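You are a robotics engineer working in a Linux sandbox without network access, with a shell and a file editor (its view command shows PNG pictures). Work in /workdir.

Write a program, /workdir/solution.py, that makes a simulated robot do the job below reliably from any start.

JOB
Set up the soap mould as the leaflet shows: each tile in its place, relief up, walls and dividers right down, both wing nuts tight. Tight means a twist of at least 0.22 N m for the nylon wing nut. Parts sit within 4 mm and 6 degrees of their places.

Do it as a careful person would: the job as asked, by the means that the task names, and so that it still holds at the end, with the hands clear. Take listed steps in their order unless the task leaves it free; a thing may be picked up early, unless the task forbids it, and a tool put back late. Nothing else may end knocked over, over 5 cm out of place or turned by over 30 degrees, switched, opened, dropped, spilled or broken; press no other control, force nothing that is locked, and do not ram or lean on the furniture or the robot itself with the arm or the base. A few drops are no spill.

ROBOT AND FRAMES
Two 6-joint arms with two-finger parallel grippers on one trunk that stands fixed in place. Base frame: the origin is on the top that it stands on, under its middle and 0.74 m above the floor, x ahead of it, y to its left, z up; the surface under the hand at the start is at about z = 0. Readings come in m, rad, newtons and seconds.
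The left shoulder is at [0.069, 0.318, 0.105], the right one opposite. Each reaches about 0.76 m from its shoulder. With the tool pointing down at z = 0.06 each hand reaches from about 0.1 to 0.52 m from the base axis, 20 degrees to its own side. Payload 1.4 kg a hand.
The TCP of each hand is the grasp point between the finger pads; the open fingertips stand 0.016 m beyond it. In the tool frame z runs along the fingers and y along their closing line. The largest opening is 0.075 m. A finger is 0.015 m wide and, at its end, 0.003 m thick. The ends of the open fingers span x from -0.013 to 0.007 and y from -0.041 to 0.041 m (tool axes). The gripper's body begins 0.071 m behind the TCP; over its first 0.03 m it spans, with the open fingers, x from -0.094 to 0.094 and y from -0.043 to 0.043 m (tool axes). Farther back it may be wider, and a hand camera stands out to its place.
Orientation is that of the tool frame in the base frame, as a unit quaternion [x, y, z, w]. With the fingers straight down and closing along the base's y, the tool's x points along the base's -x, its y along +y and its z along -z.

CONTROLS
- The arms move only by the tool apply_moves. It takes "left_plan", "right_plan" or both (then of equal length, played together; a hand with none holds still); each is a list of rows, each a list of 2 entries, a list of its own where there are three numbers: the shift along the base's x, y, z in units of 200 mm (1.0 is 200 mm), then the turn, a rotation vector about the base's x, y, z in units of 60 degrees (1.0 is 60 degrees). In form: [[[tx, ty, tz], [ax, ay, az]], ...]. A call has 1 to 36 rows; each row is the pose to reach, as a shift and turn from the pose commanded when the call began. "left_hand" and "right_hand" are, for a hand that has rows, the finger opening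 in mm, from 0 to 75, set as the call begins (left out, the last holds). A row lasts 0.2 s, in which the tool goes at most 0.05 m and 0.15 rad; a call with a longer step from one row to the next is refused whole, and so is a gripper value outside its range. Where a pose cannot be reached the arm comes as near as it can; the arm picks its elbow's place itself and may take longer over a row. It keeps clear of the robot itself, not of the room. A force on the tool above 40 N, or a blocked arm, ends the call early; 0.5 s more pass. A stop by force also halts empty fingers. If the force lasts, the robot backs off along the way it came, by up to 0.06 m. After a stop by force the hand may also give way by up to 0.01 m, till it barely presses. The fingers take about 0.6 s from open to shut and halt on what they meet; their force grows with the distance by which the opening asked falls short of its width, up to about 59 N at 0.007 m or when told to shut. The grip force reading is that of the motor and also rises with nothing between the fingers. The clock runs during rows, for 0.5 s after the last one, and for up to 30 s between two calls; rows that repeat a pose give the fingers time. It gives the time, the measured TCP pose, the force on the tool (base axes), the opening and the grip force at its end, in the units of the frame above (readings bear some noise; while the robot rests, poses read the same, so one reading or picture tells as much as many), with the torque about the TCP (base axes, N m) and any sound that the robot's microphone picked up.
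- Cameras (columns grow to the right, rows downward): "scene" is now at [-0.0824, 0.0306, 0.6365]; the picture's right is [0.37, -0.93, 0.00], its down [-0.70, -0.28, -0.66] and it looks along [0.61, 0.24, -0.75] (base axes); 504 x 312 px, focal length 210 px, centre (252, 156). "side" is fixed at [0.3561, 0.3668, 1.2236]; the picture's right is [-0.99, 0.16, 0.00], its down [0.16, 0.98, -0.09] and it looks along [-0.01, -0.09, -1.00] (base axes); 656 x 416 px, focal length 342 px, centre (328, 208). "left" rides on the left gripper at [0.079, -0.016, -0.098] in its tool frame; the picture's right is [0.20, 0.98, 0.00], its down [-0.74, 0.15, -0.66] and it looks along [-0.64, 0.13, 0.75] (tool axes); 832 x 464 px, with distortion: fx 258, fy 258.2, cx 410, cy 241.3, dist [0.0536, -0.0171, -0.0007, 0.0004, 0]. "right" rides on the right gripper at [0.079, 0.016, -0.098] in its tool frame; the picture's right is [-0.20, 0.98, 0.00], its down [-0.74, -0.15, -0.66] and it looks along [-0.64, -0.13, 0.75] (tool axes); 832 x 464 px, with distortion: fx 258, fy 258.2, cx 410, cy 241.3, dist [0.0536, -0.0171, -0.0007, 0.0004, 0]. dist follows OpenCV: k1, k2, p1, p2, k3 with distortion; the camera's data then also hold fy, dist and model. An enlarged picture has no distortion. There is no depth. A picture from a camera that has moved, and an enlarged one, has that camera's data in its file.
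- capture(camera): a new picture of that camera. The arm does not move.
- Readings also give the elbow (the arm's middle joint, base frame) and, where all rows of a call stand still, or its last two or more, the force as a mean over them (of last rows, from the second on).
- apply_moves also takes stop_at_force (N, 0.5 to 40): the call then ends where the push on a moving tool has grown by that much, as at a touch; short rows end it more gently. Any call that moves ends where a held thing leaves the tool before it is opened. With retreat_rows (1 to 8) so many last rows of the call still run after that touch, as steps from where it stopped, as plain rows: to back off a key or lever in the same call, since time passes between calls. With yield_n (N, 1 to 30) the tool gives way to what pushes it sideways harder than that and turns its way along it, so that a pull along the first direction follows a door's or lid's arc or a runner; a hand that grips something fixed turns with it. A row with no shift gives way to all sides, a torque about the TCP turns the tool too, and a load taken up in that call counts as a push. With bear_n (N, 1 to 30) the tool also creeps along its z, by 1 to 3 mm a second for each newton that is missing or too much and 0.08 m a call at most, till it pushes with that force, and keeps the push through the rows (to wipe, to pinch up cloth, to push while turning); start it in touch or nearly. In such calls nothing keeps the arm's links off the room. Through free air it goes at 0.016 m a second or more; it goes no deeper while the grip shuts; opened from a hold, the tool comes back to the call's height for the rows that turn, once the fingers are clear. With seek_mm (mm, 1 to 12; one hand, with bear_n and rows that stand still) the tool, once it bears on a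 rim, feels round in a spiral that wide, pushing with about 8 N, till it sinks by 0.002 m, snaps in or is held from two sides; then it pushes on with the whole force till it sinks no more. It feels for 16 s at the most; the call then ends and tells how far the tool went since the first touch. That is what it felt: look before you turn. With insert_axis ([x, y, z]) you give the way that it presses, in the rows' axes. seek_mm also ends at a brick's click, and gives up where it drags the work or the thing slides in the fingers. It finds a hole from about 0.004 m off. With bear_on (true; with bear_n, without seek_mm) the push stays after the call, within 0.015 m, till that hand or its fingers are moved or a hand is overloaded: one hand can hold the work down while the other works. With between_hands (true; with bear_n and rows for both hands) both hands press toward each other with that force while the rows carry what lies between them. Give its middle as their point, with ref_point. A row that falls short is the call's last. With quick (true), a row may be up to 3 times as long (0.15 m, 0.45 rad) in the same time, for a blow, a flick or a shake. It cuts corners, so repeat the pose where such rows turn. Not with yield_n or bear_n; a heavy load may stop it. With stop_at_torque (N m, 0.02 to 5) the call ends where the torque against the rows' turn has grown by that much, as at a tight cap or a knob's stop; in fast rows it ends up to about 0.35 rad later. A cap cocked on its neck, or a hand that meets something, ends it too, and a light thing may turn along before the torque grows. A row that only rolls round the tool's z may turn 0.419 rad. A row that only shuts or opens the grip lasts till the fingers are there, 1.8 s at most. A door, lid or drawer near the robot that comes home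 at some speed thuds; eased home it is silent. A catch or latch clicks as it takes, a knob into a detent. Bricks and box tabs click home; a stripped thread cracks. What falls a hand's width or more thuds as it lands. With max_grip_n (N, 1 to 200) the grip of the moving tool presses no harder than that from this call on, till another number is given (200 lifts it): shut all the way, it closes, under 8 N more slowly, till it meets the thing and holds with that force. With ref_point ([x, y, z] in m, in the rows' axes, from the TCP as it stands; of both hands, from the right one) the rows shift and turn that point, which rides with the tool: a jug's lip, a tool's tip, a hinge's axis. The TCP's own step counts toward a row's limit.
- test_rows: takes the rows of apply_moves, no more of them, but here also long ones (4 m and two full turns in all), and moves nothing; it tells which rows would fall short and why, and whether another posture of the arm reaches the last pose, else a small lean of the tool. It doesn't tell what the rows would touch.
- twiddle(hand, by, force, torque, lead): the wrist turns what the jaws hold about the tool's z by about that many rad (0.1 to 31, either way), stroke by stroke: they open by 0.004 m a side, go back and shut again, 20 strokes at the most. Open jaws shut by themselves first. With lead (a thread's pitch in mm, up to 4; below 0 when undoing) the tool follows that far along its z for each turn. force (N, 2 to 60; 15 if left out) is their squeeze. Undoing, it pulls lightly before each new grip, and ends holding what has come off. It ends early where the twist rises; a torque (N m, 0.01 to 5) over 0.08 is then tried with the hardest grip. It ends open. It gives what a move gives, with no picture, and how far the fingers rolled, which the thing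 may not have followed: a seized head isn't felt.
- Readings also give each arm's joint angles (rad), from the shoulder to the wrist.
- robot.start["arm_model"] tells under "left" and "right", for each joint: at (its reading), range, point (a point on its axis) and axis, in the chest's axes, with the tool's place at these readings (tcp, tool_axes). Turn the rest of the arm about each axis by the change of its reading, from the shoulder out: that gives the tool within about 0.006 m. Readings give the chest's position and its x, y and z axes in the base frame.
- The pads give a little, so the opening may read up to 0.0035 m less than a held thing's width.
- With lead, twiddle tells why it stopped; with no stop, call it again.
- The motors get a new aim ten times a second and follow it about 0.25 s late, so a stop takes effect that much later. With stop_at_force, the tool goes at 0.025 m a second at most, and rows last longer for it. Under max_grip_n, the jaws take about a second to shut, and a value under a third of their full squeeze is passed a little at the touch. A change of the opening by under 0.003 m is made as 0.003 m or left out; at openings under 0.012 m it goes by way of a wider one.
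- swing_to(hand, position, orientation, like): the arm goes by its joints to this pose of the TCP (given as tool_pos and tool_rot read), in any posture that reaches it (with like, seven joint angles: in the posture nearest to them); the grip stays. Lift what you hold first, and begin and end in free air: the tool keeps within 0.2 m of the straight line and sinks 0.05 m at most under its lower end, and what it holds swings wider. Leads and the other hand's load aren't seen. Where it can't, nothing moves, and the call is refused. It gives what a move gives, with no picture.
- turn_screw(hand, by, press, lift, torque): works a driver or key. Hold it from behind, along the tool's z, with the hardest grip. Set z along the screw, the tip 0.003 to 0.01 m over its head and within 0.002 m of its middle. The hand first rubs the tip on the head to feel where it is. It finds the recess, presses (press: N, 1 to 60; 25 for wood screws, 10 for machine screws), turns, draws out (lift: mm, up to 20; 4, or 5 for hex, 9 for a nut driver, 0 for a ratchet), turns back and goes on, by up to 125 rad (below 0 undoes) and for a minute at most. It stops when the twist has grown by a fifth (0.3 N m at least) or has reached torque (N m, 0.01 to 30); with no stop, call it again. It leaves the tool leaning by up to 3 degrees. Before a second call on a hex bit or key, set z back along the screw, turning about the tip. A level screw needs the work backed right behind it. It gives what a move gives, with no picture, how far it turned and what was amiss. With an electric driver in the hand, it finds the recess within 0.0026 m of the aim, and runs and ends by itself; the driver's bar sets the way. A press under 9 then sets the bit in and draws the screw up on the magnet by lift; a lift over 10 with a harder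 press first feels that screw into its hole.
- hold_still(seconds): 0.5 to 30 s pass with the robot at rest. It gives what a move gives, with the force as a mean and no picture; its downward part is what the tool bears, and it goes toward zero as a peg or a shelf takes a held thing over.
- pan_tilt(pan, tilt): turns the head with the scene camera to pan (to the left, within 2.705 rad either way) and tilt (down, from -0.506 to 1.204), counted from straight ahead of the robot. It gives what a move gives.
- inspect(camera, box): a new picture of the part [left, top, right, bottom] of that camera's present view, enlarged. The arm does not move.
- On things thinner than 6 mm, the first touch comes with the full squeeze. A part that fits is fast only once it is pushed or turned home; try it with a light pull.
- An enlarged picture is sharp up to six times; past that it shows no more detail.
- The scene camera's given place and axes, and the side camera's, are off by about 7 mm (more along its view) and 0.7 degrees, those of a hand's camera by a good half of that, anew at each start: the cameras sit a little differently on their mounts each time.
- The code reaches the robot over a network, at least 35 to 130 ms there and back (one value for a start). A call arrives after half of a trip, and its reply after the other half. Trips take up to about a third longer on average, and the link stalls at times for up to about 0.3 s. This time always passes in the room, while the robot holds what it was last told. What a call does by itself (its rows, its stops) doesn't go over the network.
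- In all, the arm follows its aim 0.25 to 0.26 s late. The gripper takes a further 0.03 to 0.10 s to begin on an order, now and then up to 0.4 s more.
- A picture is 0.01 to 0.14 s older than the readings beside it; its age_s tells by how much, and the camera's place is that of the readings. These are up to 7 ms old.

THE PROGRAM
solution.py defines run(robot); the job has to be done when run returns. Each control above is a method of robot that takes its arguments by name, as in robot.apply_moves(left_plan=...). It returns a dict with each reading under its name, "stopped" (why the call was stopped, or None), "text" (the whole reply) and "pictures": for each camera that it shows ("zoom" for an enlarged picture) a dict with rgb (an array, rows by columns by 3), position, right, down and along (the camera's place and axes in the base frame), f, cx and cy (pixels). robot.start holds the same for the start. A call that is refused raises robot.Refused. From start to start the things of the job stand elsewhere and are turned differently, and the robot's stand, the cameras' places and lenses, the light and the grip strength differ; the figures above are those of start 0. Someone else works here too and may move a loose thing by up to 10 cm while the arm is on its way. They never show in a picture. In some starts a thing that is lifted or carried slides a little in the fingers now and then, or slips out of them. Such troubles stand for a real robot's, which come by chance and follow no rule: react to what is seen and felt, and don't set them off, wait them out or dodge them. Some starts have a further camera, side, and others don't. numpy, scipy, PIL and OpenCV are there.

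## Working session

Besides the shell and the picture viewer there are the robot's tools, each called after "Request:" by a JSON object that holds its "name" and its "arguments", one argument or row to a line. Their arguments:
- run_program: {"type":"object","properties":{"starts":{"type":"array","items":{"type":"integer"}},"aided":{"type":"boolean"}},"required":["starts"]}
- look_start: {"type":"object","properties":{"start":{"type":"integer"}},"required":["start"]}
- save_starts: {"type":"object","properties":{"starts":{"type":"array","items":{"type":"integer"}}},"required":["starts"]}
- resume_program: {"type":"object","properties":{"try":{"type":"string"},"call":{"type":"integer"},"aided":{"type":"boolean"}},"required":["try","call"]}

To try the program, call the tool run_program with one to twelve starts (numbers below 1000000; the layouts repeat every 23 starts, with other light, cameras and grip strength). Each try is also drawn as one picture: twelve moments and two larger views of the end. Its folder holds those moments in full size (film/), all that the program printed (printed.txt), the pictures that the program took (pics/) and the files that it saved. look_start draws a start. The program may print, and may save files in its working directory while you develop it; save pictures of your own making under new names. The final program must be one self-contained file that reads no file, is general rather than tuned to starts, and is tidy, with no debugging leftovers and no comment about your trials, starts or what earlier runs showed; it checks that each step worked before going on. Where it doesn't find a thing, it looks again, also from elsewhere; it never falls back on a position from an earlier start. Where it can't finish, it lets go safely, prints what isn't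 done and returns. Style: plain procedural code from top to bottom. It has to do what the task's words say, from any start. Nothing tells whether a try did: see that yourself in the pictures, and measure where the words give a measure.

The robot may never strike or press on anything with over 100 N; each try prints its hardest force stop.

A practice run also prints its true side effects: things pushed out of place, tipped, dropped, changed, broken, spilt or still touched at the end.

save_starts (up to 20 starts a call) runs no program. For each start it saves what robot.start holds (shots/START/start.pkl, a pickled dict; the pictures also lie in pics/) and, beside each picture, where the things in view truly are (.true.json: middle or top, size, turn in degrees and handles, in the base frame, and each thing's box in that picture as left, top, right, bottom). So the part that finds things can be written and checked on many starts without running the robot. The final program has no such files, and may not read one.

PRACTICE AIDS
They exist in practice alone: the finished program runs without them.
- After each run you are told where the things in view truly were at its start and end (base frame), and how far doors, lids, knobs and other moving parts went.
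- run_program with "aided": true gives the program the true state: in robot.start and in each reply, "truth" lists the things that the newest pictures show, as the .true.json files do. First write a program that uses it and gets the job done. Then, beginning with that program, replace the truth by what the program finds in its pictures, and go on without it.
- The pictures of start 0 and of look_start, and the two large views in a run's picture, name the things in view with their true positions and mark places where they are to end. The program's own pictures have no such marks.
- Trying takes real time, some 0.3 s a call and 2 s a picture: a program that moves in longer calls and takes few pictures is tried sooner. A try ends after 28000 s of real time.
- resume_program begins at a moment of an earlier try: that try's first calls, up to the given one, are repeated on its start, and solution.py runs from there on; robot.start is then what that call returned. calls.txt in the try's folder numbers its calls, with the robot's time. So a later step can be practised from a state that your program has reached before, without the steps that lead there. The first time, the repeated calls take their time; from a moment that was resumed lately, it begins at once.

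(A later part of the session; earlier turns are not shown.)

```bash
cd /workdir && cat src/6_looking.py
```

```text
# ---------------------------------------------------------------- looking

def turn_head(job, pan, tilt):
    pan, tilt = float(pan), float(min(tilt, 1.2))
    if np.abs(np.subtract(job["now"]["head pan, tilt"], (pan, tilt))).max() > 0.02:
        note(job, job["robot"].pan_tilt(pan=pan, tilt=tilt))


def head_camera(job):
    """Roughly where the head's camera is, reckoned from where it was at the start."""
    (pan, tilt), pivot = job["now"]["head pan, tilt"], np.array([-0.16, 0, 0])
    position = pivot + rz(pan - job["first pan"]) @ (job["lens"]["head"]["position"] - pivot)
    return pose(rz(pan - np.pi / 2) @ rx(-np.pi / 2 - tilt), position)


def enlarged(job, camera, box):
    reply = job["robot"].inspect(camera="scene" if camera == "head" else camera, box=[int(b) for b in box])
    return reply["pictures"]["zoom"]


def view_of(job, camera, picture):
    view = make_view(picture, camera, job["mount"][camera])
    view.update(source=camera, reading=view["reported"] if camera == "head" else joints(job, camera))
    if camera == "head":
        job["head"] = job["stand"]["head"] @ view["reported"]
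    return view


def pixels(job, camera, points):
    """Where points show in a camera's whole picture, as shares of its width and height."""
    lens = job["lens"][camera]
    seen = apply(inv(head_camera(job) if camera == "head" else tool(job, camera) @ job["mount"][camera]), points)
    uv = [lens["cx"], lens["cy"]] + lens["f"] * seen[:, :2] / np.maximum(seen[:, 2:], 0.01)
    return uv / lens["rgb"].shape[1::-1]


def face(job, points):
    if (np.abs(pixels(job, "head", points) - 0.5) > 0.45).any():
        x, y, z = points.mean(0)
        turn_head(job, np.arctan2(y, x + 0.16), np.arctan2(0.63 - z, np.hypot(x + 0.16, y) - 0.08))


def look(job, camera, points):
    """A picture from the head or a hand, enlarged so that the points fill it."""
    uv, size = np.clip(pixels(job, camera, points), 0, 1), job["lens"][camera]["rgb"].shape[1::-1]
    half = np.clip(np.ptp(uv, axis=0).max() * 1.08 + 0.03, 1 / 6, 1) / 2
    centre = np.clip((uv.min(0) + uv.max(0)) / 2, half, 1 - half)
    return view_of(job, camera, enlarged(job, camera, np.r_[(centre - half) * size, (centre + half) * size]))


def outline(job, name, T=None, margin=0.0):
    box = SHAPES[job["kind"][name]]["box"] + np.outer([-1, 1], [margin, margin, margin])
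    return apply(job["poses"][name] if T is None else T, corners_of(box))


def link_masks(job, arm):
    foot = job["stand"]["head"] @ pose(p=arm_foot(arm))
    frames = job["stand"][arm] @ links(arm, joints(job, arm) + job["joint_error"][arm])
    return [("bench", mask, T) for mask, T in zip([FOOT_MASK, LINK_MASK, LINK_MASK, WRIST_MASK], [foot, *frames])]


def bench_scene(job):
    return [(name, SHAPES[job["kind"][name]], np.eye(4)) for name in job["poses"]]


def scene_now(job):
    """All that may show in a picture, as (body, shape, pose on the body), and the bodies' poses."""
    poses = dict(job["poses"], bench=np.eye(4), head=job["head"], **{arm: tool(job, arm) for arm in ARMS})
    if job["held"]:
        poses[job["held"]["name"]] = poses[job["held"]["arm"]] @ job["held"]["in_hand"]
    scene = bench_scene(job)
    for arm in ARMS:
        scene += [(arm, FINGER_MASKS[k], shift(0, k * opening(job, arm) / 2, 0)) for k in (-1, 1)]
        scene += [(arm, HAND_MASK, np.eye(4))] + link_masks(job, arm)
    return scene, poses


def kept(job, view):
    """Makes a view independent of the robot's later moves: it gets a body of its own, and the arms as they stood."""
    scene, poses = scene_now(job)
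    old, new = view["body"], f"{view['body']} at {job['now']['time']} {view['centre']}"
    robot = [(new, solid, local) if name == old else ("bench", solid, poses[name] @ local)
             for name, solid, local in scene[len(bench_scene(job)):]]
    return dict(view, body=new, pose=poses[old], **{"only here": robot})


def poses_with(job, views):
    return dict(job["poses"], bench=np.eye(4), **{view["body"]: view["pose"] for view in views})


def belief(job, name, poses):
    """What is known of a body's pose before a picture is fitted."""
    T, kind, held = poses[name], job["kind"].get(name), job["held"]
    if name in ARMS or name == "head":
        return prior(name, None, T, *((1.5, 0.3) if name in ARMS else (0.8, 0.1)))
    if held and held["name"] == name:
        slide, in_hand = 0.3 if held["checked"] else 3, inv(poses[held["arm"]]) @ T
        if kind == "nut":
            return prior(name, held["arm"], in_hand, (0.3, slide, slide), (5, 1.5, 12), in_hand @ shift(0, 0, 0.015))
        return prior(name, held["arm"], in_hand, (slide, 0.3, slide), (0.4, 4, 0.4), shift(-0.004, 0, 0.002))
    if name in job["placed"]:
        seat, on_base = job["placed"][name], inv(poses["base"]) @ T
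        swung = rz(heading(on_base))
        if kind == "nut":
            return prior(name, "base", pose(swung, np.r_[seat[:2, 3], on_base[2, 3]]), (0.3, 0.3, 3), (2, 2, 10))
        if kind == "cleat":
            return prior(name, "base", pose(swung, seat[:3, 3]), (0.3, 0.3, 0.5), (0.5, 0.3, 5))
        slack = (0.3, 0.3, 0.5) if kind == "block" else (0.5, 0.6, 0.5)
        return prior(name, "base", nearest_alike(kind, seat, on_base), slack, (0.5, 0.3, 1))
    flat, gap = levelled(kind, T)
    if lies_flat(kind, T):
        return prior(name, None, flat, (8, 8, 0.3), (2, 10, 10), pose(rz(heading(T)), flat[:3, 3]))
    if gap < 0.0025:
        return prior(name, None, flat, (8, 8, 0.2), (0.15, 0.15, 5))
    return prior(name, None, T, (8, 8, 1.5), (3, 3, 5))


def shows(job, result, name):
    """How well a part's edges were found. A glossy nut never shows all of them, nor does a cleat."""
    return min(result["share"][name] / {"nut": 0.75, "cleat": 0.88}.get(job["kind"][name], 1), 1)


def mould(job):
    return ["base"] + list(job["placed"])


def adopt(job, result, names, arm=None):
    """Takes fitted poses over, and with them where the arm's hand truly is."""
    job["poses"].update({name: result["poses"][name] for name in names})
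    if arm:
        seen = joints_for(job, arm, result["poses"][arm])[0]
        job["joint_error"][arm] = job["joint_error"][arm] + seen - joints(job, arm)
    if job["held"] and job["held"]["name"] in names:
        job["held"]["in_hand"] = inv(result["poses"][job["held"]["arm"]]) @ result["poses"][job["held"]["name"]]


def probe(view, scene, poses, name, spots):
    """The colours at rows of spots (mm) on a part, for the rows that are wholly in view."""
    camera = poses[view["body"]] @ view["mount"]
    points = apply(inv(camera) @ poses[name], spots.reshape(-1, 3) / 1000)
    uv = project(view, points)
    placed = [(body, solid, poses[body] @ local) for body, solid, local in scene + view.get("only here", [])]
    depth = cast(camera[:3, 3], rays_of(view, camera, uv), placed)[0]
    shown = (depth > points[:, 2] - 0.001) & (uv > 0).all(1) & (uv < view["size"]).all(1)
    return opponent(sample(view["rgb"], uv)).reshape(spots.shape)[shown.reshape(spots.shape[:2]).all(1)]


def flanked(spots, beside):
    """Each spot (mm) in a row with a point to either side of it."""
    return np.array(spots)[:, None] + np.array([[0], [-1], [1]]) * np.array(beside)[..., None, :]


# Spots in a part's grooves, slots or recess, which look different from what lies beside them.
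GROOVE_PROBES = [(y, z) for y in (-5.5, -3.8) for z in (0, 50)] * 2 + [(-7, z) for z in (12, 20, 30, 38)]
QUADRANTS = np.array([(i, k, 0) for i in (-1, 1) for k in (-1, 1)])
MARKS = {"wall": flanked([(x, y, z) for x in (-GROOVE_X, GROOVE_X) for y, z in GROOVE_PROBES], [8, 0, 0]),
         "block": flanked([(y - 8, 0, z) for y, z in GROOVE_PROBES], [0, 8, 0]),
         "long divider": flanked([(x, y, z) for x in (-GROOVE_X, GROOVE_X)
                                  for y in (-2, 2) for z in (30, 35, 40, 45)], [8, 0, 0]),
         "short divider": flanked([(0, y, z) for y in (-2, 2) for z in (5, 10, 15, 20)], [8, 0, 0]),
         **dict.fromkeys(TILES, flanked(QUADRANTS * [20.3, 8.3, 0], QUADRANTS * [5.5, -5.5, 0]))}


def marks_seen(view, scene, poses, name, kind):
    """How plainly a part's marks show where its pose puts them."""
    colour = probe(view, scene, poses, name, MARKS[kind])
    return (np.minimum(norm(colour[:, :1] - colour[:, 1:]).min(1), 0.4) - 0.12).sum()


def right_way_round(views, scene, poses, name, kind):
    """The part's pose, flipped if its marks are on the other side. A divider that stands is taken to be upright."""
    options = [poses[name], poses[name] @ flipped(kind)]
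    if kind not in MARKS:
        return options[0]
    seen = [sum(marks_seen(view, scene, dict(poses, **{name: T}), name, kind) for view in views) for T in options]
    return options[np.argmax([marks + 0.8 * (kind in DIVIDERS and T[2, 2] > 0.9) for marks, T in zip(seen, options)])]


# ---------------------------------------------------------------- finding things on the bench

# How each material differs from the bench in the picture (see opponent): lit from above, and in the shade.
TINTS = {"table": [(0, 0, 0), (-0.45, 0, 0.02)], "red": [(-0.15, 0.52, -0.07), (-0.8, 0.68, 0.19)],
         "pine": [(0.23, 0.04, 0.19), (-0.45, 0.21, 0.33)], "white": [(0.56, -0.43, -0.42), (0, -0.3, -0.31)],
         "pink": [(0.35, 0.87, -1.0), (-0.39, 1.0, -0.85)], "yellow": [(0.19, 0.03, 1.64), (-0.57, 0.19, 1.85)],
         "green": [(-0.02, -2.0, 0.53), (-0.74, -1.6, 0.68)], "black": [(-0.9, -0.38, -0.5), (-1.4, -0.25, -0.3)],
         "room": [(0.2, -1.9, -1.0), (-0.5, -1.5, -0.9)]}
VANTAGES = [(None, -0.4), (None, 0.55), ("left", 0.85), ("right", -0.75)]
RACK_TOP, RACK_SLOTS = 0.005, {"long divider": [(0, -0.024)], "short divider": [(-0.07, 0.024), (0.07, 0.024)]}
Q_ASIDE = np.array([0.75, 0.35, 1.0, 0.9, np.pi / 2, 0.0])


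def camera_of(view):
    return view["pose"] @ view["mount"]


def silhouettes(job, view, scene, material=None):
    mask, poses = np.zeros(view["rgb"].shape[:2], np.uint8), poses_with(job, [view])
    for name, solid, local in scene:
        for box, m in zip(solid["boxes"], solid["material"]):
            points = apply(inv(camera_of(view)) @ poses[name] @ local, corners_of(box))
            if material in (None, m) and points[:, 2].max() > 0.05:
                points[:, 2] = np.maximum(points[:, 2], 0.03)
                cv2.fillConvexPoly(mask, cv2.convexHull(np.round(project(view, points)).astype(np.int32)), 1)
    return cv2.dilate(mask, np.ones((3, 3))) > 0


def with_materials(job, view):
    """Adds to a view the material that each pixel shows, judged against the bench's colour and nearby brightness."""
    if view["source"] not in job["bench colour"]:
        xs, ys = range(120, 520, 10), range(-400, 300 if view["source"] == "head" else 500, 10)
        uv = project(view, apply(inv(camera_of(view)), grid(xs, ys, [0], 0)[:, :3]))
        hidden = sample(silhouettes(job, view, bench_scene(job)).astype(np.float32), uv) > 0
        shown = ((uv > 0) & (uv < view["size"])).all(1) & ~hidden
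        job["bench colour"][view["source"]] = np.median(sample(view["rgb"], uv[shown]), 0)
    colour = opponent(view["rgb"] * ALBEDO[0] / job["bench colour"][view["source"]]) - opponent(ALBEDO[0])
    tints, weights, light = np.float32(list(TINTS.values())), np.float32([0.25, 1, 1]), 0
    centres = tints.reshape(-1, 3) * weights
    for _ in range(2):
        colour[..., 0] -= light
        nearest = ((centres ** 2).sum(1) - 2 * (colour * weights) @ centres.T).argmin(2) // 2
        bench = np.float32(nearest == 0)
        light = cv2.blur(colour[..., 0] * bench, (101, 101)) / (cv2.blur(bench, (101, 101)) + 0.02)
    view.update(material=np.uint8([MATERIALS.index(m) for m in TINTS])[nearest],
                lit=colour[..., 0] > tints[..., 0].mean(1)[nearest])
    return view


def wide_view(job, vantage):
    """The head's whole picture at twice its size, with one arm held aside or both at rest."""
    aside, pan = vantage
    for arm in ARMS:
        if arm != aside:
            rest(job, arm)
    if aside:
        travel(job, aside, Q_ASIDE)
    turn_head(job, pan, 0.85)
    h, w = np.array(job["lens"]["head"]["rgb"].shape[:2]) // 2
    quarters = [[enlarged(job, "head", (x, y, x + w, y + h)) for x in (0, w)] for y in (0, h)]
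    rgb = np.vstack([np.hstack([quarter["rgb"] for quarter in row]) for row in quarters])
    return with_materials(job, kept(job, view_of(job, "head", dict(quarters[0][0], rgb=rgb))))


def cells(low, high, size):
    return np.stack(np.meshgrid(*[np.arange(a, b, size) for a, b in zip(low, high)], indexing="ij"), -1)


def from_above(xy, placed):
    """The height and the material of what lies over each cell."""
    depth, material, _ = cast(np.array([0, 0, 8.0]), np.c_[xy.reshape(-1, 2) / 8, -np.ones(xy.size // 2)], placed)
    return (8 - depth).reshape(xy.shape[:2]), material.reshape(xy.shape[:2])


def template(kind, T):
    """Points on a part's upper side, points inside it and points just around it, as it lies at T."""
    solid = SHAPES[kind]
    low, high = apply(T, solid["points"]).min(0) - 0.008, apply(T, solid["points"]).max(0) + 0.008
    xy = cells(low[:2], high[:2], 0.0013)
    height, material = from_above(xy, [(kind, solid, T)])
    hit, own = (height > 0).astype(np.uint8), material == solid["material"][0]
    top = np.c_[xy[own], height[own]]
    around = xy[cv2.dilate(hit, np.ones((11, 11))) > cv2.dilate(hit, np.ones((5, 5)))]
    top, around = (points[np.linspace(0, len(points) - 1, 47).astype(int)] for points in (top, around))
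    inside = top[::2] * [1, 1, 0.6 if kind != "nut" else 1]
    return top, inside, np.c_[around, np.full(len(around), np.median(top[:, 2]))]


def candidates(job, view, kind, R):
    """Likely poses of a part that is turned by R, on the bench or in the rack, judged by the materials in a view."""
    rng = np.random.default_rng(0)
    scene, camera, m = bench_scene(job), camera_of(view), SHAPES[kind]["material"][0]
    robot = silhouettes(job, view, view["only here"])
    own = (view["material"] == m) & ~silhouettes(job, view, scene, m) & ~(robot & (MATERIALS[m] in ("white", "black")))
    lit = own & (view["lit"] | (kind == "nut"))
    doubt = 0.35 * (robot | silhouettes(job, view, scene))
    around = lit if kind != "nut" else (view["material"] != MATERIALS.index("table")) & (doubt == 0) | own
    maps = np.dstack([np.maximum(lit, doubt), np.maximum(own, doubt), around]).astype(np.float32)
    T = shift(0, 0, RACK_TOP * (kind in DIVIDERS and R[2, 2] == 1)) @ resting(kind, R)
    groups = template(kind, T)
    points, group = np.vstack(groups), np.repeat([0, 1, 2], [len(g) for g in groups])
    weights = np.array([0.6, 0.4, -0.8])[group] / np.bincount(group)[group]
    rays = rays_of(view, camera, np.argwhere(lit)[:, ::-1])
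    xy = camera[:2, 3] + rays[:, :2] * (np.median(groups[0][:, 2]) - camera[2, 3]) / np.minimum(rays[:, 2:], -0.01)
    xy = xy[(xy > BENCH[0]).all(1) & (xy < BENCH[1]).all(1) & (free_of_clutter(job["clutter"], xy) > 0)]
    if not len(xy):
        return []
    radius = norm(points[:, :2]).max()
    spacing = 0.012 if kind == "base" else 0.005
    xy = rng.permutation(xy[np.unique(np.round(xy / spacing), axis=0, return_index=True)[1]])[:1500]
    yaws = np.arange(0, 2 * np.pi if kind == "nut" else np.pi, min(0.012 / radius, 0.3))
    d = np.c_[np.repeat(xy, len(yaws), 0), np.tile(yaws, len(xy))]

    def scores(d, blur):
        c, s = np.cos(d[:, 2:]), np.sin(d[:, 2:])
        x, y, z = points.T
        world = np.stack(np.broadcast_arrays(d[:, :1] + c * x - s * y, d[:, 1:2] + s * x + c * y, z), -1)
        uv = project(view, (np.float32(world) - np.float32(camera[:3, 3])) @ np.float32(camera[:3, :3]))
        values = sample(cv2.GaussianBlur(maps, (0, 0), blur), uv)[:, np.arange(len(points)), group]
        return np.where(((uv > 0) & (uv < view["size"])).all(2), values, 0.3) @ weights

    def distinct(d, score, count):
        keep = []
        for k in np.argsort(-score)[:3000]:
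            gaps = np.abs(d[keep] - d[k]) if keep else np.ones((1, 3))
            swung = radius * np.abs(np.sin(gaps[:, 2] / (1 + (kind == "nut"))))
            if (norm(gaps[:, :2]) + swung).min() > 0.006 + 0.12 * radius:
                keep.append(k)
                if len(keep) == count:
                    break
        return d[keep], score[keep]

    d, score = distinct(d, np.concatenate([scores(part, 1.5) for part in np.array_split(d, len(d) // 15000 + 1)]), 30)
    for size in (0.005, 0.003, 0.002, 0.001):
        trials = d[:, None] + np.r_[np.zeros((1, 3)), rng.normal(size=(60, 3))] * [size, size, size / radius]
        score = scores(trials.reshape(-1, 3), 0.8).reshape(len(d), -1)
        d, score = trials[np.arange(len(d)), score.argmax(1)], score.max(1)
    return [(value, pose(rz(yaw), (x, y, 0)) @ T) for (x, y, yaw), value in zip(*distinct(d, score, 4))]


def rack_slots(job, kind):
    """The free places in the rack for a part."""
    slots = [job["poses"]["rack"] @ shift(x, y, RACK_TOP)
             for x, y in RACK_SLOTS.get(kind, []) if "rack" in job["poses"]]
    return [T for T in slots if all(norm(T[:3, 3] - other[:3, 3]) > 0.02 for other in job["poses"].values())]


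def rule_out(job, kind, T):
    job["in vain"].append((kind, apply(T, middle(kind)), job["setbacks"]))


def ruled_out(job, kind, T):
    """Whether a part of this kind has lately been sought in vain at that place."""
    return any(kind == other and norm(apply(T, middle(kind)) - place) < 0.025 and job["setbacks"] < when + 3
               for other, place, when in job["in vain"])


def spot(job, views, name, turns):
    """Looks for a part in views of the head. Gives how well the best pose fits (0 to 1) and that pose."""
    kind = job["kind"][name]
    found = [(score, T, view) for view in views for R in turns
             for score, T in candidates(job, view, kind, R) if not ruled_out(job, kind, T)]
    found = [(0.85, T, view) for T in rack_slots(job, kind) for view in views] + sorted(found, key=lambda f: -f[0])[:5]
    best = 0, None
    for score, T, view in found:
        if score < max(0.25, 2 * best[0] - 0.95):
            continue
        scene, poses = bench_scene(job) + [(name, SHAPES[kind], np.eye(4))], dict(poses_with(job, [view]), **{name: T})
        poses = search([view], scene, poses, [name], {name}, (2.5, 2.5, 0),
                       (0, 0, 0.15 / norm(np.ptp(SHAPES[kind]["box"], axis=0)) * 1.5))
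        result = fit([view], scene, poses, [belief(job, name, poses)], {name}, (4, 3), 3.0)
        merit = (score + shows(job, result, name)) / 2
        if merit > best[0]:
            best = merit, right_way_round([view], scene, result["poses"], name, kind)
    return best


def map_clutter(job, views, least_area):
    """Maps the signed distance to the bench's edges and to the tall things on it that hide at least so much of it."""
    xy = cells(*BENCH, CELL)
    foreign, bare = np.zeros((2,) + xy.shape[:2], bool)
    for view in views:
        known = silhouettes(job, view, bench_scene(job) + view["only here"])
        odd = np.isin(view["material"], [MATERIALS.index(m) for m in ("white", "black", "room")])
        uv = project(view, apply(inv(camera_of(view)), np.dstack([xy, np.zeros(xy.shape[:2])])))
        inside = ((uv > 0) & (uv < view["size"] - 1)).all(2) & (sample(known.astype(np.float32), uv) == 0)
        foreign |= inside & (sample(odd.astype(np.float32), uv) > 0.5)
        bare |= inside & (sample((view["material"] == 0).astype(np.float32), uv) > 0.5)
    foreign = (foreign & ~bare & ((xy[..., 0] > 0.48) | (np.abs(xy[..., 1]) > 0.42))).astype(np.uint8)
    _, labels, stats, _ = cv2.connectedComponentsWithStats(cv2.morphologyEx(foreign, cv2.MORPH_OPEN, np.ones((3, 3))))
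    foreign = ((labels > 0) & (stats[labels, cv2.CC_STAT_AREA] > least_area / CELL ** 2)).astype(np.uint8)
    labels = cv2.connectedComponents(1 - cv2.morphologyEx(foreign, cv2.MORPH_CLOSE, np.ones((9, 9))))[1]
    free = (labels == labels[40, 180]).astype(np.uint8)
    sides = xy[(free == 0) & (xy[..., 0] > 0.12) & (xy[..., 0] < 0.48), 1]
    right, left = sides[sides < -0.4].max(initial=BENCH[0, 1]), sides[sides > 0.4].min(initial=BENCH[1, 1])
    job["walls"] = [block_at(pose(), [[-1, low, 0], [1, high, 1]]) for low, high in ((-2, right), (left, 2))]
    inside, outside = (cv2.distanceTransform(mask, cv2.DIST_L2, 5) for mask in (free, 1 - free))
    job["clutter"] = CELL * (inside - outside).clip(-250, 250)


SURE, LIKELY = 0.78, 0.65


def survey(job, names, views):
    """Finds the named parts anew. Adds to the views, from one side after another, till all of them show well."""
    merits = dict.fromkeys(names, 0)
    for name in names:
        job["poses"].pop(name, None)
    for count, usual, enough in ((2, True, SURE), (4, True, SURE), (4, False, LIKELY)):
        wanted = [name for name in names if merits[name] < enough]
        if wanted:
            views += [wide_view(job, vantage) for vantage in VANTAGES[len(views):count]]
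        for name in wanted:
            turns, usual_turns = rest_turns(job["kind"][name]), 4 if job["kind"][name] == "nut" else 1
            best = job["poses"].pop(name, None)
            merit, T = spot(job, views, name, turns[:usual_turns] if usual else turns[usual_turns:])
            if merit > max(merits[name], 0.5):
                merits[name], best = merit, T
            if best is not None:
                job["poses"][name] = best
    return merits
```

```bash
cd /workdir && cat src/8_handling.py
```

```text
# ---------------------------------------------------------------- taking and placing

def yaw_spread(kind, mm):
    return np.degrees(mm / 1000 / norm(SHAPES[kind]["box"][1, :2]))


def sight(job, arm, name):
    """Fits a part that is about to be taken, and where the hand truly is, to a picture from that hand."""
    kind = job["kind"][name]
    view = look(job, arm, outline(job, name, margin=0.012))
    scene, before = scene_now(job)
    frame, roll = pose(rz(heading(before[name])), before[name][:3, 3]), 12 if lies_flat(kind, before[name]) else 0.3
    tries = []
    for mm in (3, 1.5, 8):
        if job["held"]:
            poses = search([view], scene, before, [name], {name}, mm, 0.7 * mm)
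            lying = prior(name, None, poses[name], 4, 3)
        else:
            poses = search([view], scene, before, [name], {name}, (mm, mm, 1),
                           (0.3, roll, yaw_spread(kind, mm * 0.7)), frame)
            poses[name] = right_way_round([view], scene, poses, name, kind)
            sunk = apply(before[name], middle(kind))[2] - apply(poses[name], middle(kind))[2]
            lying = belief(job, name, dict(poses, **{name: shift(0, 0, sunk) @ poses[name]}))
        result = fit([view], scene, poses, [belief(job, arm, poses), lying], {name})
        tries.append((shows(job, result, name), result))
        if tries[-1][0] > 0.7:
            break
    merit, result = best_of(tries)
    if merit > (0.5 if kind == "nut" else 0.4):
        return adopt(job, result, [name], arm)
    raise Setback(f"the {kind} is not where it was seen")


def grip(job, name, grasp):
    """Brings the open fingers around a part that has just been sighted, and shuts them on it."""
    kind, arm, T = job["kind"][name], grasp["arm"], job["poses"][name]
    target = as_gripped(kind, T) @ grasp["tool"]
    low = lies_flat(kind, T) or outline(job, name)[:, 2].max() < 0.008
    if low:
        line_up(job, arm, shift(0, 0, 0.008) @ target, target[None, :3, 3], 0.001)
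        lower(job, arm, shift(0, 0, -0.004) @ target)
    else:
        near = target @ shift(0, 0, -0.02)
        line_up(job, arm, near, near[None, :3, 3], 0.0012, target[:3, 2])
        reach(job, arm, target, step=0.006, stop_at_force=18)
        for _ in range(4):
            error = offset(target, tool(job, arm))[:3]
            if max(abs(error[2]), abs(error @ target[:3, 2])) > 0.0015:
                reach(job, arm, target, step=0.006, stop_at_force=18)
    if norm(offset(target, tool(job, arm))[:3] * [1, 1, 0.65 if low else 1]) > 0.005:
        raise Setback(f"the fingers do not get around the {kind}")
    set_jaws(job, arm, 0)
    width, rough = opening(job, arm), grasp["index"] is None
    if width < 0.001 or not (rough or -0.005 < width - grasp["width"] < 0.002):
        raise Setback(f"the fingers shut to {width * 1000:.1f} mm on the {kind}")
    slip = offset(inv(tool(job, arm)) @ target, np.eye(4)) * [1, 0, 1, 0, 1, 0]
    in_hand = inv(tool(job, arm)) @ T if rough else nudged(np.eye(4), slip) @ inv(grasp["tool"])
    least_opening = max(width - 0.008, width / 3) * (0.15 if rough else 1)
    job["held"] = dict(grasp, name=name, in_hand=in_hand, checked=False, setbacks=0, least_opening=least_opening)


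def pick(job, plan):
    """Takes the part and lifts it, unless it is a wall that needs just a push. Gives False if a new plan is needed."""
    name, grasp = plan["name"], plan["grasp"]
    kind, arm, planned = job["kind"][name], grasp["arm"], job["poses"][name]
    target = as_gripped(kind, planned) @ grasp["tool"]
    travel_to(job, arm, target @ BACK_OFF, jaws_for(arm, target, grasp["width"], obstacles(job, [name])))
    job["doubted"].add(name)
    if on_mould(job, name):
        locate(job, arm, name, planned)
    else:
        sight(job, arm, name)
    if apart(kind, planned, job["poses"][name]) < 0.008:
        grip(job, name, grasp)
    job["doubted"].remove(name)
    if not job["held"]:
        return False
    if kind == "wall" and "seat" in plan and sits_in(job, name, plan["seat"], 0.002):
        return True
    lift = 0.03
    if on_mould(job, name):
        lift = np.clip(STUD_TOP / 1000 - outline(job, name)[:, 2].min(), lift,
                       ENTRY[kind] + 0.01 + lift * (kind in TILES + ("nut",)))
    stopped = glide(job, arm, [shift(0, 0, lift) @ tool(job, arm)], step=0.01)
    if stopped:
        raise Setback(f"lifting the {kind} was stopped: {stopped}")
    return True


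def on_mould(job, name):
    """Whether some of a part lies over the mould's base."""
    points = apply(inv(job["poses"]["base"]) @ job["poses"][name], SHAPES[job["kind"][name]]["points"])
    return (np.abs(points[:, :2]) < SHAPES["base"]["box"][1, :2] - 0.003).all(1).any()


def hand_over(job, plan):
    """Holds the part out, has the other hand take it, and lets go."""
    name, given, grasp = plan["name"], job["held"], plan["next grasp"]
    giver, taker, back = given["arm"], grasp["arm"], shift(0, 0, -HAND_OVER_BACK)
    travel_to(job, giver, plan["goal"] @ inv(given["in_hand"]))
    travel_to(job, taker, job["poses"][name] @ grasp["tool"] @ back, grasp["width"] + HAND_OVER_GAP)
    sight(job, taker, name)
    grip(job, name, grasp)
    set_jaws(job, giver, given["width"] + HAND_OVER_GAP)
    glide(job, giver, [aim(job, giver) @ back], step=0.008)
    rest(job, giver)


def locate(job, arm, name, goal):
    """Fits the hand, the mould and a part that is held or just put down to pictures from the hand and the head."""
    held = job["held"] is not None
    scene, before = scene_now(job)
    points = np.vstack([outline(job, name, goal, 0.012), outline(job, name, before[name])])
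    face(job, np.vstack([outline(job, "base"), points]))
    along = (points - goal[:3, 3]) @ goal[:3, 0]
    groups = [points[along < 0], points[along > 0]] if np.ptp(along) > 0.2 else [points]
    views = [look(job, arm, points)] + [look(job, "head", group) for group in groups]
    if job["kind"][name] == "nut":
        views.append(look(job, arm, outline(job, "base")))
    scene, before = scene_now(job)
    bodies = [other for other in mould(job) if other != name] + [name]
    priors = [belief(job, body, before) for body in [arm, "head"] + bodies]
    tries = []
    for spread in (0, 1, 3, 6):
        poses = before
        if spread:
            poses = search(views[:1], scene, poses, [arm] + [name] * held,
                           set(bodies[:-1]), 1.5 * spread, 0.2 * spread, frame=goal)
            poses = search(views, scene, poses, [name], {name}, np.multiply(spread, (2, 0.3, 2) if held else 1.5),
                           np.multiply(spread, (0.5, 2.5, 0.5) if held else 1.5), frame=poses[arm] if held else None)
        result = fit(views, scene, poses, priors, set(bodies))
        tries.append((min(shows(job, result, name), total_share(result, bodies[:-1])) - 0.01 * spread, result))
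        if tries[-1][0] > (0.6 if spread else 0.7):
            break
    merit, result = best_of(tries)
    if merit < 0.4:
        raise Setback(f"the {job['kind'][name]} or the mould is not where it should be")
    adopt(job, result, bodies, arm)


def placed_of(job, kind):
    return [job["poses"][name] for name in job["placed"] if job["kind"][name] == kind]


def wall_faces(job, goal):
    """For each wall, how far to the side of an end block's seat its inner face stands."""
    ends = [(k * STUD_X / 1000, -0.007, 0.025) for k in (-1, 1)]
    return {name: min(apply(inv(goal) @ job["poses"][name], ends), key=norm)[1]
            for name in job["placed"] if job["kind"][name] == "wall"}


def aimed(job, goal, kind, T):
    """Where to take a part that is at T and goes to goal, allowing for how the walls, grooves and slots stand."""
    if kind == "block" and T[2, 3] - goal[2, 3] < ENTRY[kind] - 0.003:
        return goal @ shift(0, np.clip(1.5 * sum(wall_faces(job, goal).values()), -0.0015, 0.0015), 0)
    if kind not in DIVIDERS:
        return goal
    to_goal = inv(goal)
    if kind == "long divider":
        ends = np.array([apply(to_goal @ T, (-0.0125, 0, 0.04)) for T in placed_of(job, "block")])
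        by_blocks, by_walls = ends[:, 0].mean(), np.mean([(to_goal @ T)[0, 3] for T in placed_of(job, "wall")])
        along = np.clip(by_walls, by_blocks - 0.0005, by_blocks + 0.0005)
    else:
        def nearest(T, y):
            return min(apply(to_goal @ T, [(k * GROOVE_X / 1000, y, 0.04) for k in (-1, 1)]), key=lambda p: abs(p[1]))
        slot = nearest(placed_of(job, "long divider")[0], 0)
        ends, along = np.array([nearest(T, -0.0045) for T in placed_of(job, "wall")] + [slot]), slot[0]
    slope, across = np.polyfit(ends[:, 0], ends[:, 1], 1)
    return goal @ pose(rz(slope), (along, across, 0))


def scrub(job, arm, kind, size):
    """Rubs and rocks the held part, along and across itself, while it bears lightly on what it has caught on."""
    start, t = aim(job, arm), np.arange(1, 37) / 36
    T, half = start @ job["held"]["in_hand"], SHAPES[kind]["box"][1, :2]
    long, short, up = T[:3, half.argmax()], T[:3, half.argmin()], np.array([0, 0, 1])
    rock, swivel = np.cross(up, long) * 0.6 * (kind != "nut") / max(half.max(), 0.05), up * 0.5 / max(half.max(), 0.08)
    phases = 2 * np.pi * np.outer(t, (3, 3, 4, 2.5)) + [0, np.pi / 2, 0, 0]
    waves = size * np.minimum(4 * np.minimum(t, 1 - t), 1)[:, None] * np.sin(phases)
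    rows = [pose(p=a * long + c * short) @ turned(start, rot(b * rock + d * swivel), apply(T, middle(kind)))
            for a, b, c, d in waves]
    play(job, arm, joints_for(job, arm, np.array(rows))[0])


def let_go(job):
    """Opens the fingers and draws them back along their length."""
    held = job["held"]
    name, arm = held["name"], held["arm"]
    T = tool(job, arm)
    job["poses"][name], job["held"] = T @ held["in_hand"], None
    job["doubted"].add(name)
    set_jaws(job, arm, jaws_for(arm, T, held["width"], obstacles(job, [name])))
    glide(job, arm, [aim(job, arm) @ BACK_OFF], step=0.008)


def misfit(kind, T, goal):
    """How far a part's corners lie beside, and above, where they would be at the goal."""
    corners = corners_of(SHAPES[kind]["box"])
    gap = apply(T, corners) - apply(nearest_alike(kind, goal, T), corners)
    return norm(gap[:, :2]).max(), gap[:, 2].max()


def next_stop(kind, top):
    """The height at which to look whether the part has got past the next edge."""
    ahead = [height for height in CATCHES[kind] if top > height - 0.0045]
    return max(min(ahead[0], top) - 0.006, 0) if ahead and kind != "wall" else 0


def work_in(job, arm, name, on_base):
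    """Brings the held part from over its seat right down into it, edge by edge, and tries again where it catches."""
    kind, rng = job["kind"][name], np.random.default_rng(job["setbacks"])
    stop, trim, misses, jams, unsure = None, None, 0, 0, True
    while misses < 10:
        if unsure:
            locate(job, arm, name, job["poses"]["base"] @ on_base)
            job["held"]["checked"] = True
        T = tool(job, arm) @ job["held"]["in_hand"]
        goal = aimed(job, job["poses"]["base"] @ on_base, kind, T)
        target, top = goal @ inv(job["held"]["in_hand"]), misfit(kind, T, goal)[1]
        beside = stop is not None and norm(offset(T, goal)[:2]) > (0.003 if kind == "nut" else 0.006)
        caught = beside or (stop is not None and top > stop + 0.004)
        past_last_edge = (top < CATCHES[kind][-1] - 0.0005
                          and norm(offset(T, goal)[:2]) < (0.0015 if kind in ("nut", "wall") else 0.003))
        if stop == 0 and (not caught or misses >= 2 and past_last_edge):
            return
        on_walls = caught and kind == "block" and abs(top - CATCHES[kind][1]) < 0.005
        misses, jams = misses + caught, jams + on_walls
        if jams == 3:
            faces = wall_faces(job, job["poses"]["base"] @ on_base)
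            del job["placed"][min(faces, key=lambda wall: abs(faces[wall]))]
            raise Setback("a wall stands too far in for the end block")
        if caught and misses % 2 and not (beside or on_walls):
            scrub(job, arm, kind, 0.003 if kind == "nut" else 0.006)
        else:
            if caught or stop is None:
                lift = 0.008 + beside * max(ENTRY[kind] - top, 0)
                top = ENTRY[kind] + 0.004 if beside else top
                over = shift(0, 0, min(top + 0.002, ENTRY[kind]) + 0.004)
                target = pose(p=np.r_[rng.normal(size=2) * 0.0006 * (misses > 2), 0]) @ target
                if caught:
                    glide(job, arm, [nudged(shift(0, 0, lift) @ tool(job, arm), trim)], step=0.006)
                bore_first = kind in ("block", "cleat", "nut") and top > ENTRY[kind] - 0.004
                feet = apply(over @ goal, corners_of(SHAPES[kind]["box"] * [1, 1, 0]) * (not bore_first))
                line_up(job, arm, over @ target, feet, 0.0005 if kind in DIVIDERS + ("nut",) else 0.0008, trim=trim)
                trim = lag(job, arm)
            stop = next_stop(kind, top)
        above = lower(job, arm, shift(0, 0, stop - 0.002 * (stop == 0)) @ target, press=2.5 if kind == "nut" else 4)
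        unsure = above > 0.003 + 0.002 * (stop == 0) or kind in DIVIDERS + ("wall", "nut")
    raise Setback(f"the {kind} does not go in")


def push_outward(job, arm, name, seat):
    """Sets a wall that is down right against the base's rim, to leave room for the end blocks."""
    for push in (0.009, 0.011, 0.013):
        goal, T = job["poses"]["base"] @ seat, tool(job, arm)
        wall = nearest_alike("wall", T @ job["held"]["in_hand"], goal)
        if push > 0.01 and apply(inv(goal) @ wall, [(-0.13, 0, 0), (0.13, 0, 0)])[:, 1].min() > -0.0005:
            return
        square = turned(T, rz(heading(goal @ inv(wall))), T[:3, 3])
        eased = nudged(shift(0, 0, 0.003) @ square, job["hanging"]["lag"])
        for share in (0, 0.35, 0.7, 1):
            glide(job, arm, [pose(p=share * push * goal[:3, 1]) @ eased], step=0.003)
            eased[2, 3] -= 1.5 * max(tool(job, arm)[2, 3] - T[2, 3] - 0.001, 0)
        if lower(job, arm, pose(p=0.003 * goal[:3, 1] - [0, 0, 0.001]) @ square) > 0.0035:
            work_in(job, arm, name, inv(job["poses"]["base"]) @ nearest_alike("wall", goal, T @ job["held"]["in_hand"]))
        locate(job, arm, name, goal)


def put_in(job, plan):
    name, arm, seat = plan["name"], plan["grasp"]["arm"], plan["seat"]
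    kind, on_base = job["kind"][name], inv(job["poses"]["base"]) @ plan["goal"]
    if kind != "wall" or not sits_in(job, name, seat, 0.002):
        clear_of_studs = shift(-0.1 * seat[0, 3] * (kind in TILES), 0,
                               ENTRY[kind] + (0.032 if kind == "long divider" else 0.018))
        travel_to(job, arm, job["poses"]["base"] @ clear_of_studs @ on_base @ inv(job["held"]["in_hand"]))
        work_in(job, arm, name, on_base)
    if kind == "wall":
        push_outward(job, arm, name, seat)
    ease_off(job, arm, 0.003 * (kind == "wall") * (job["poses"]["base"] @ seat)[:3, 1])
    let_go(job)
    job["placed"][name], job["poses"][name] = seat, job["poses"]["base"] @ on_base
    if kind != "nut":
        locate(job, arm, name, job["poses"][name])
        if not sits_in(job, name, seat):
            raise Setback(f"the {kind} is not right down in its place")
    job["doubted"].remove(name)
    job["failed"].pop(kind, None)


def sits_in(job, name, seat, slack=0.0):
    kind, T = job["kind"][name], inv(job["poses"]["base"]) @ job["poses"][name]
    if kind == "nut":
        return norm(offset(T, seat)[:2]) < 0.005 and T[2, 2] > 0.9 and abs(T[2, 3] - seat[2, 3]) < 0.01
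    beside, above = misfit(kind, T, seat)
    return beside < 0.0035 + slack and above < 0.0025 + slack


def put_down(job, plan):
    """Stands the held part on the bench, to take it again in another way."""
    name, arm = plan["name"], plan["grasp"]["arm"]
    target = plan["goal"] @ inv(job["held"]["in_hand"])
    travel_to(job, arm, shift(0, 0, 0.025) @ target)
    line_up(job, arm, shift(0, 0, 0.012) @ target, target[None, :3, 3], 0.002)
    lower(job, arm, shift(0, 0, -0.002) @ target, press=2.5)
    ease_off(job, arm)
    let_go(job)
    job["poses"][name] = levelled(job["kind"][name], job["poses"][name])[0]
    if "rough" not in plan:
        job["doubted"].remove(name)
```

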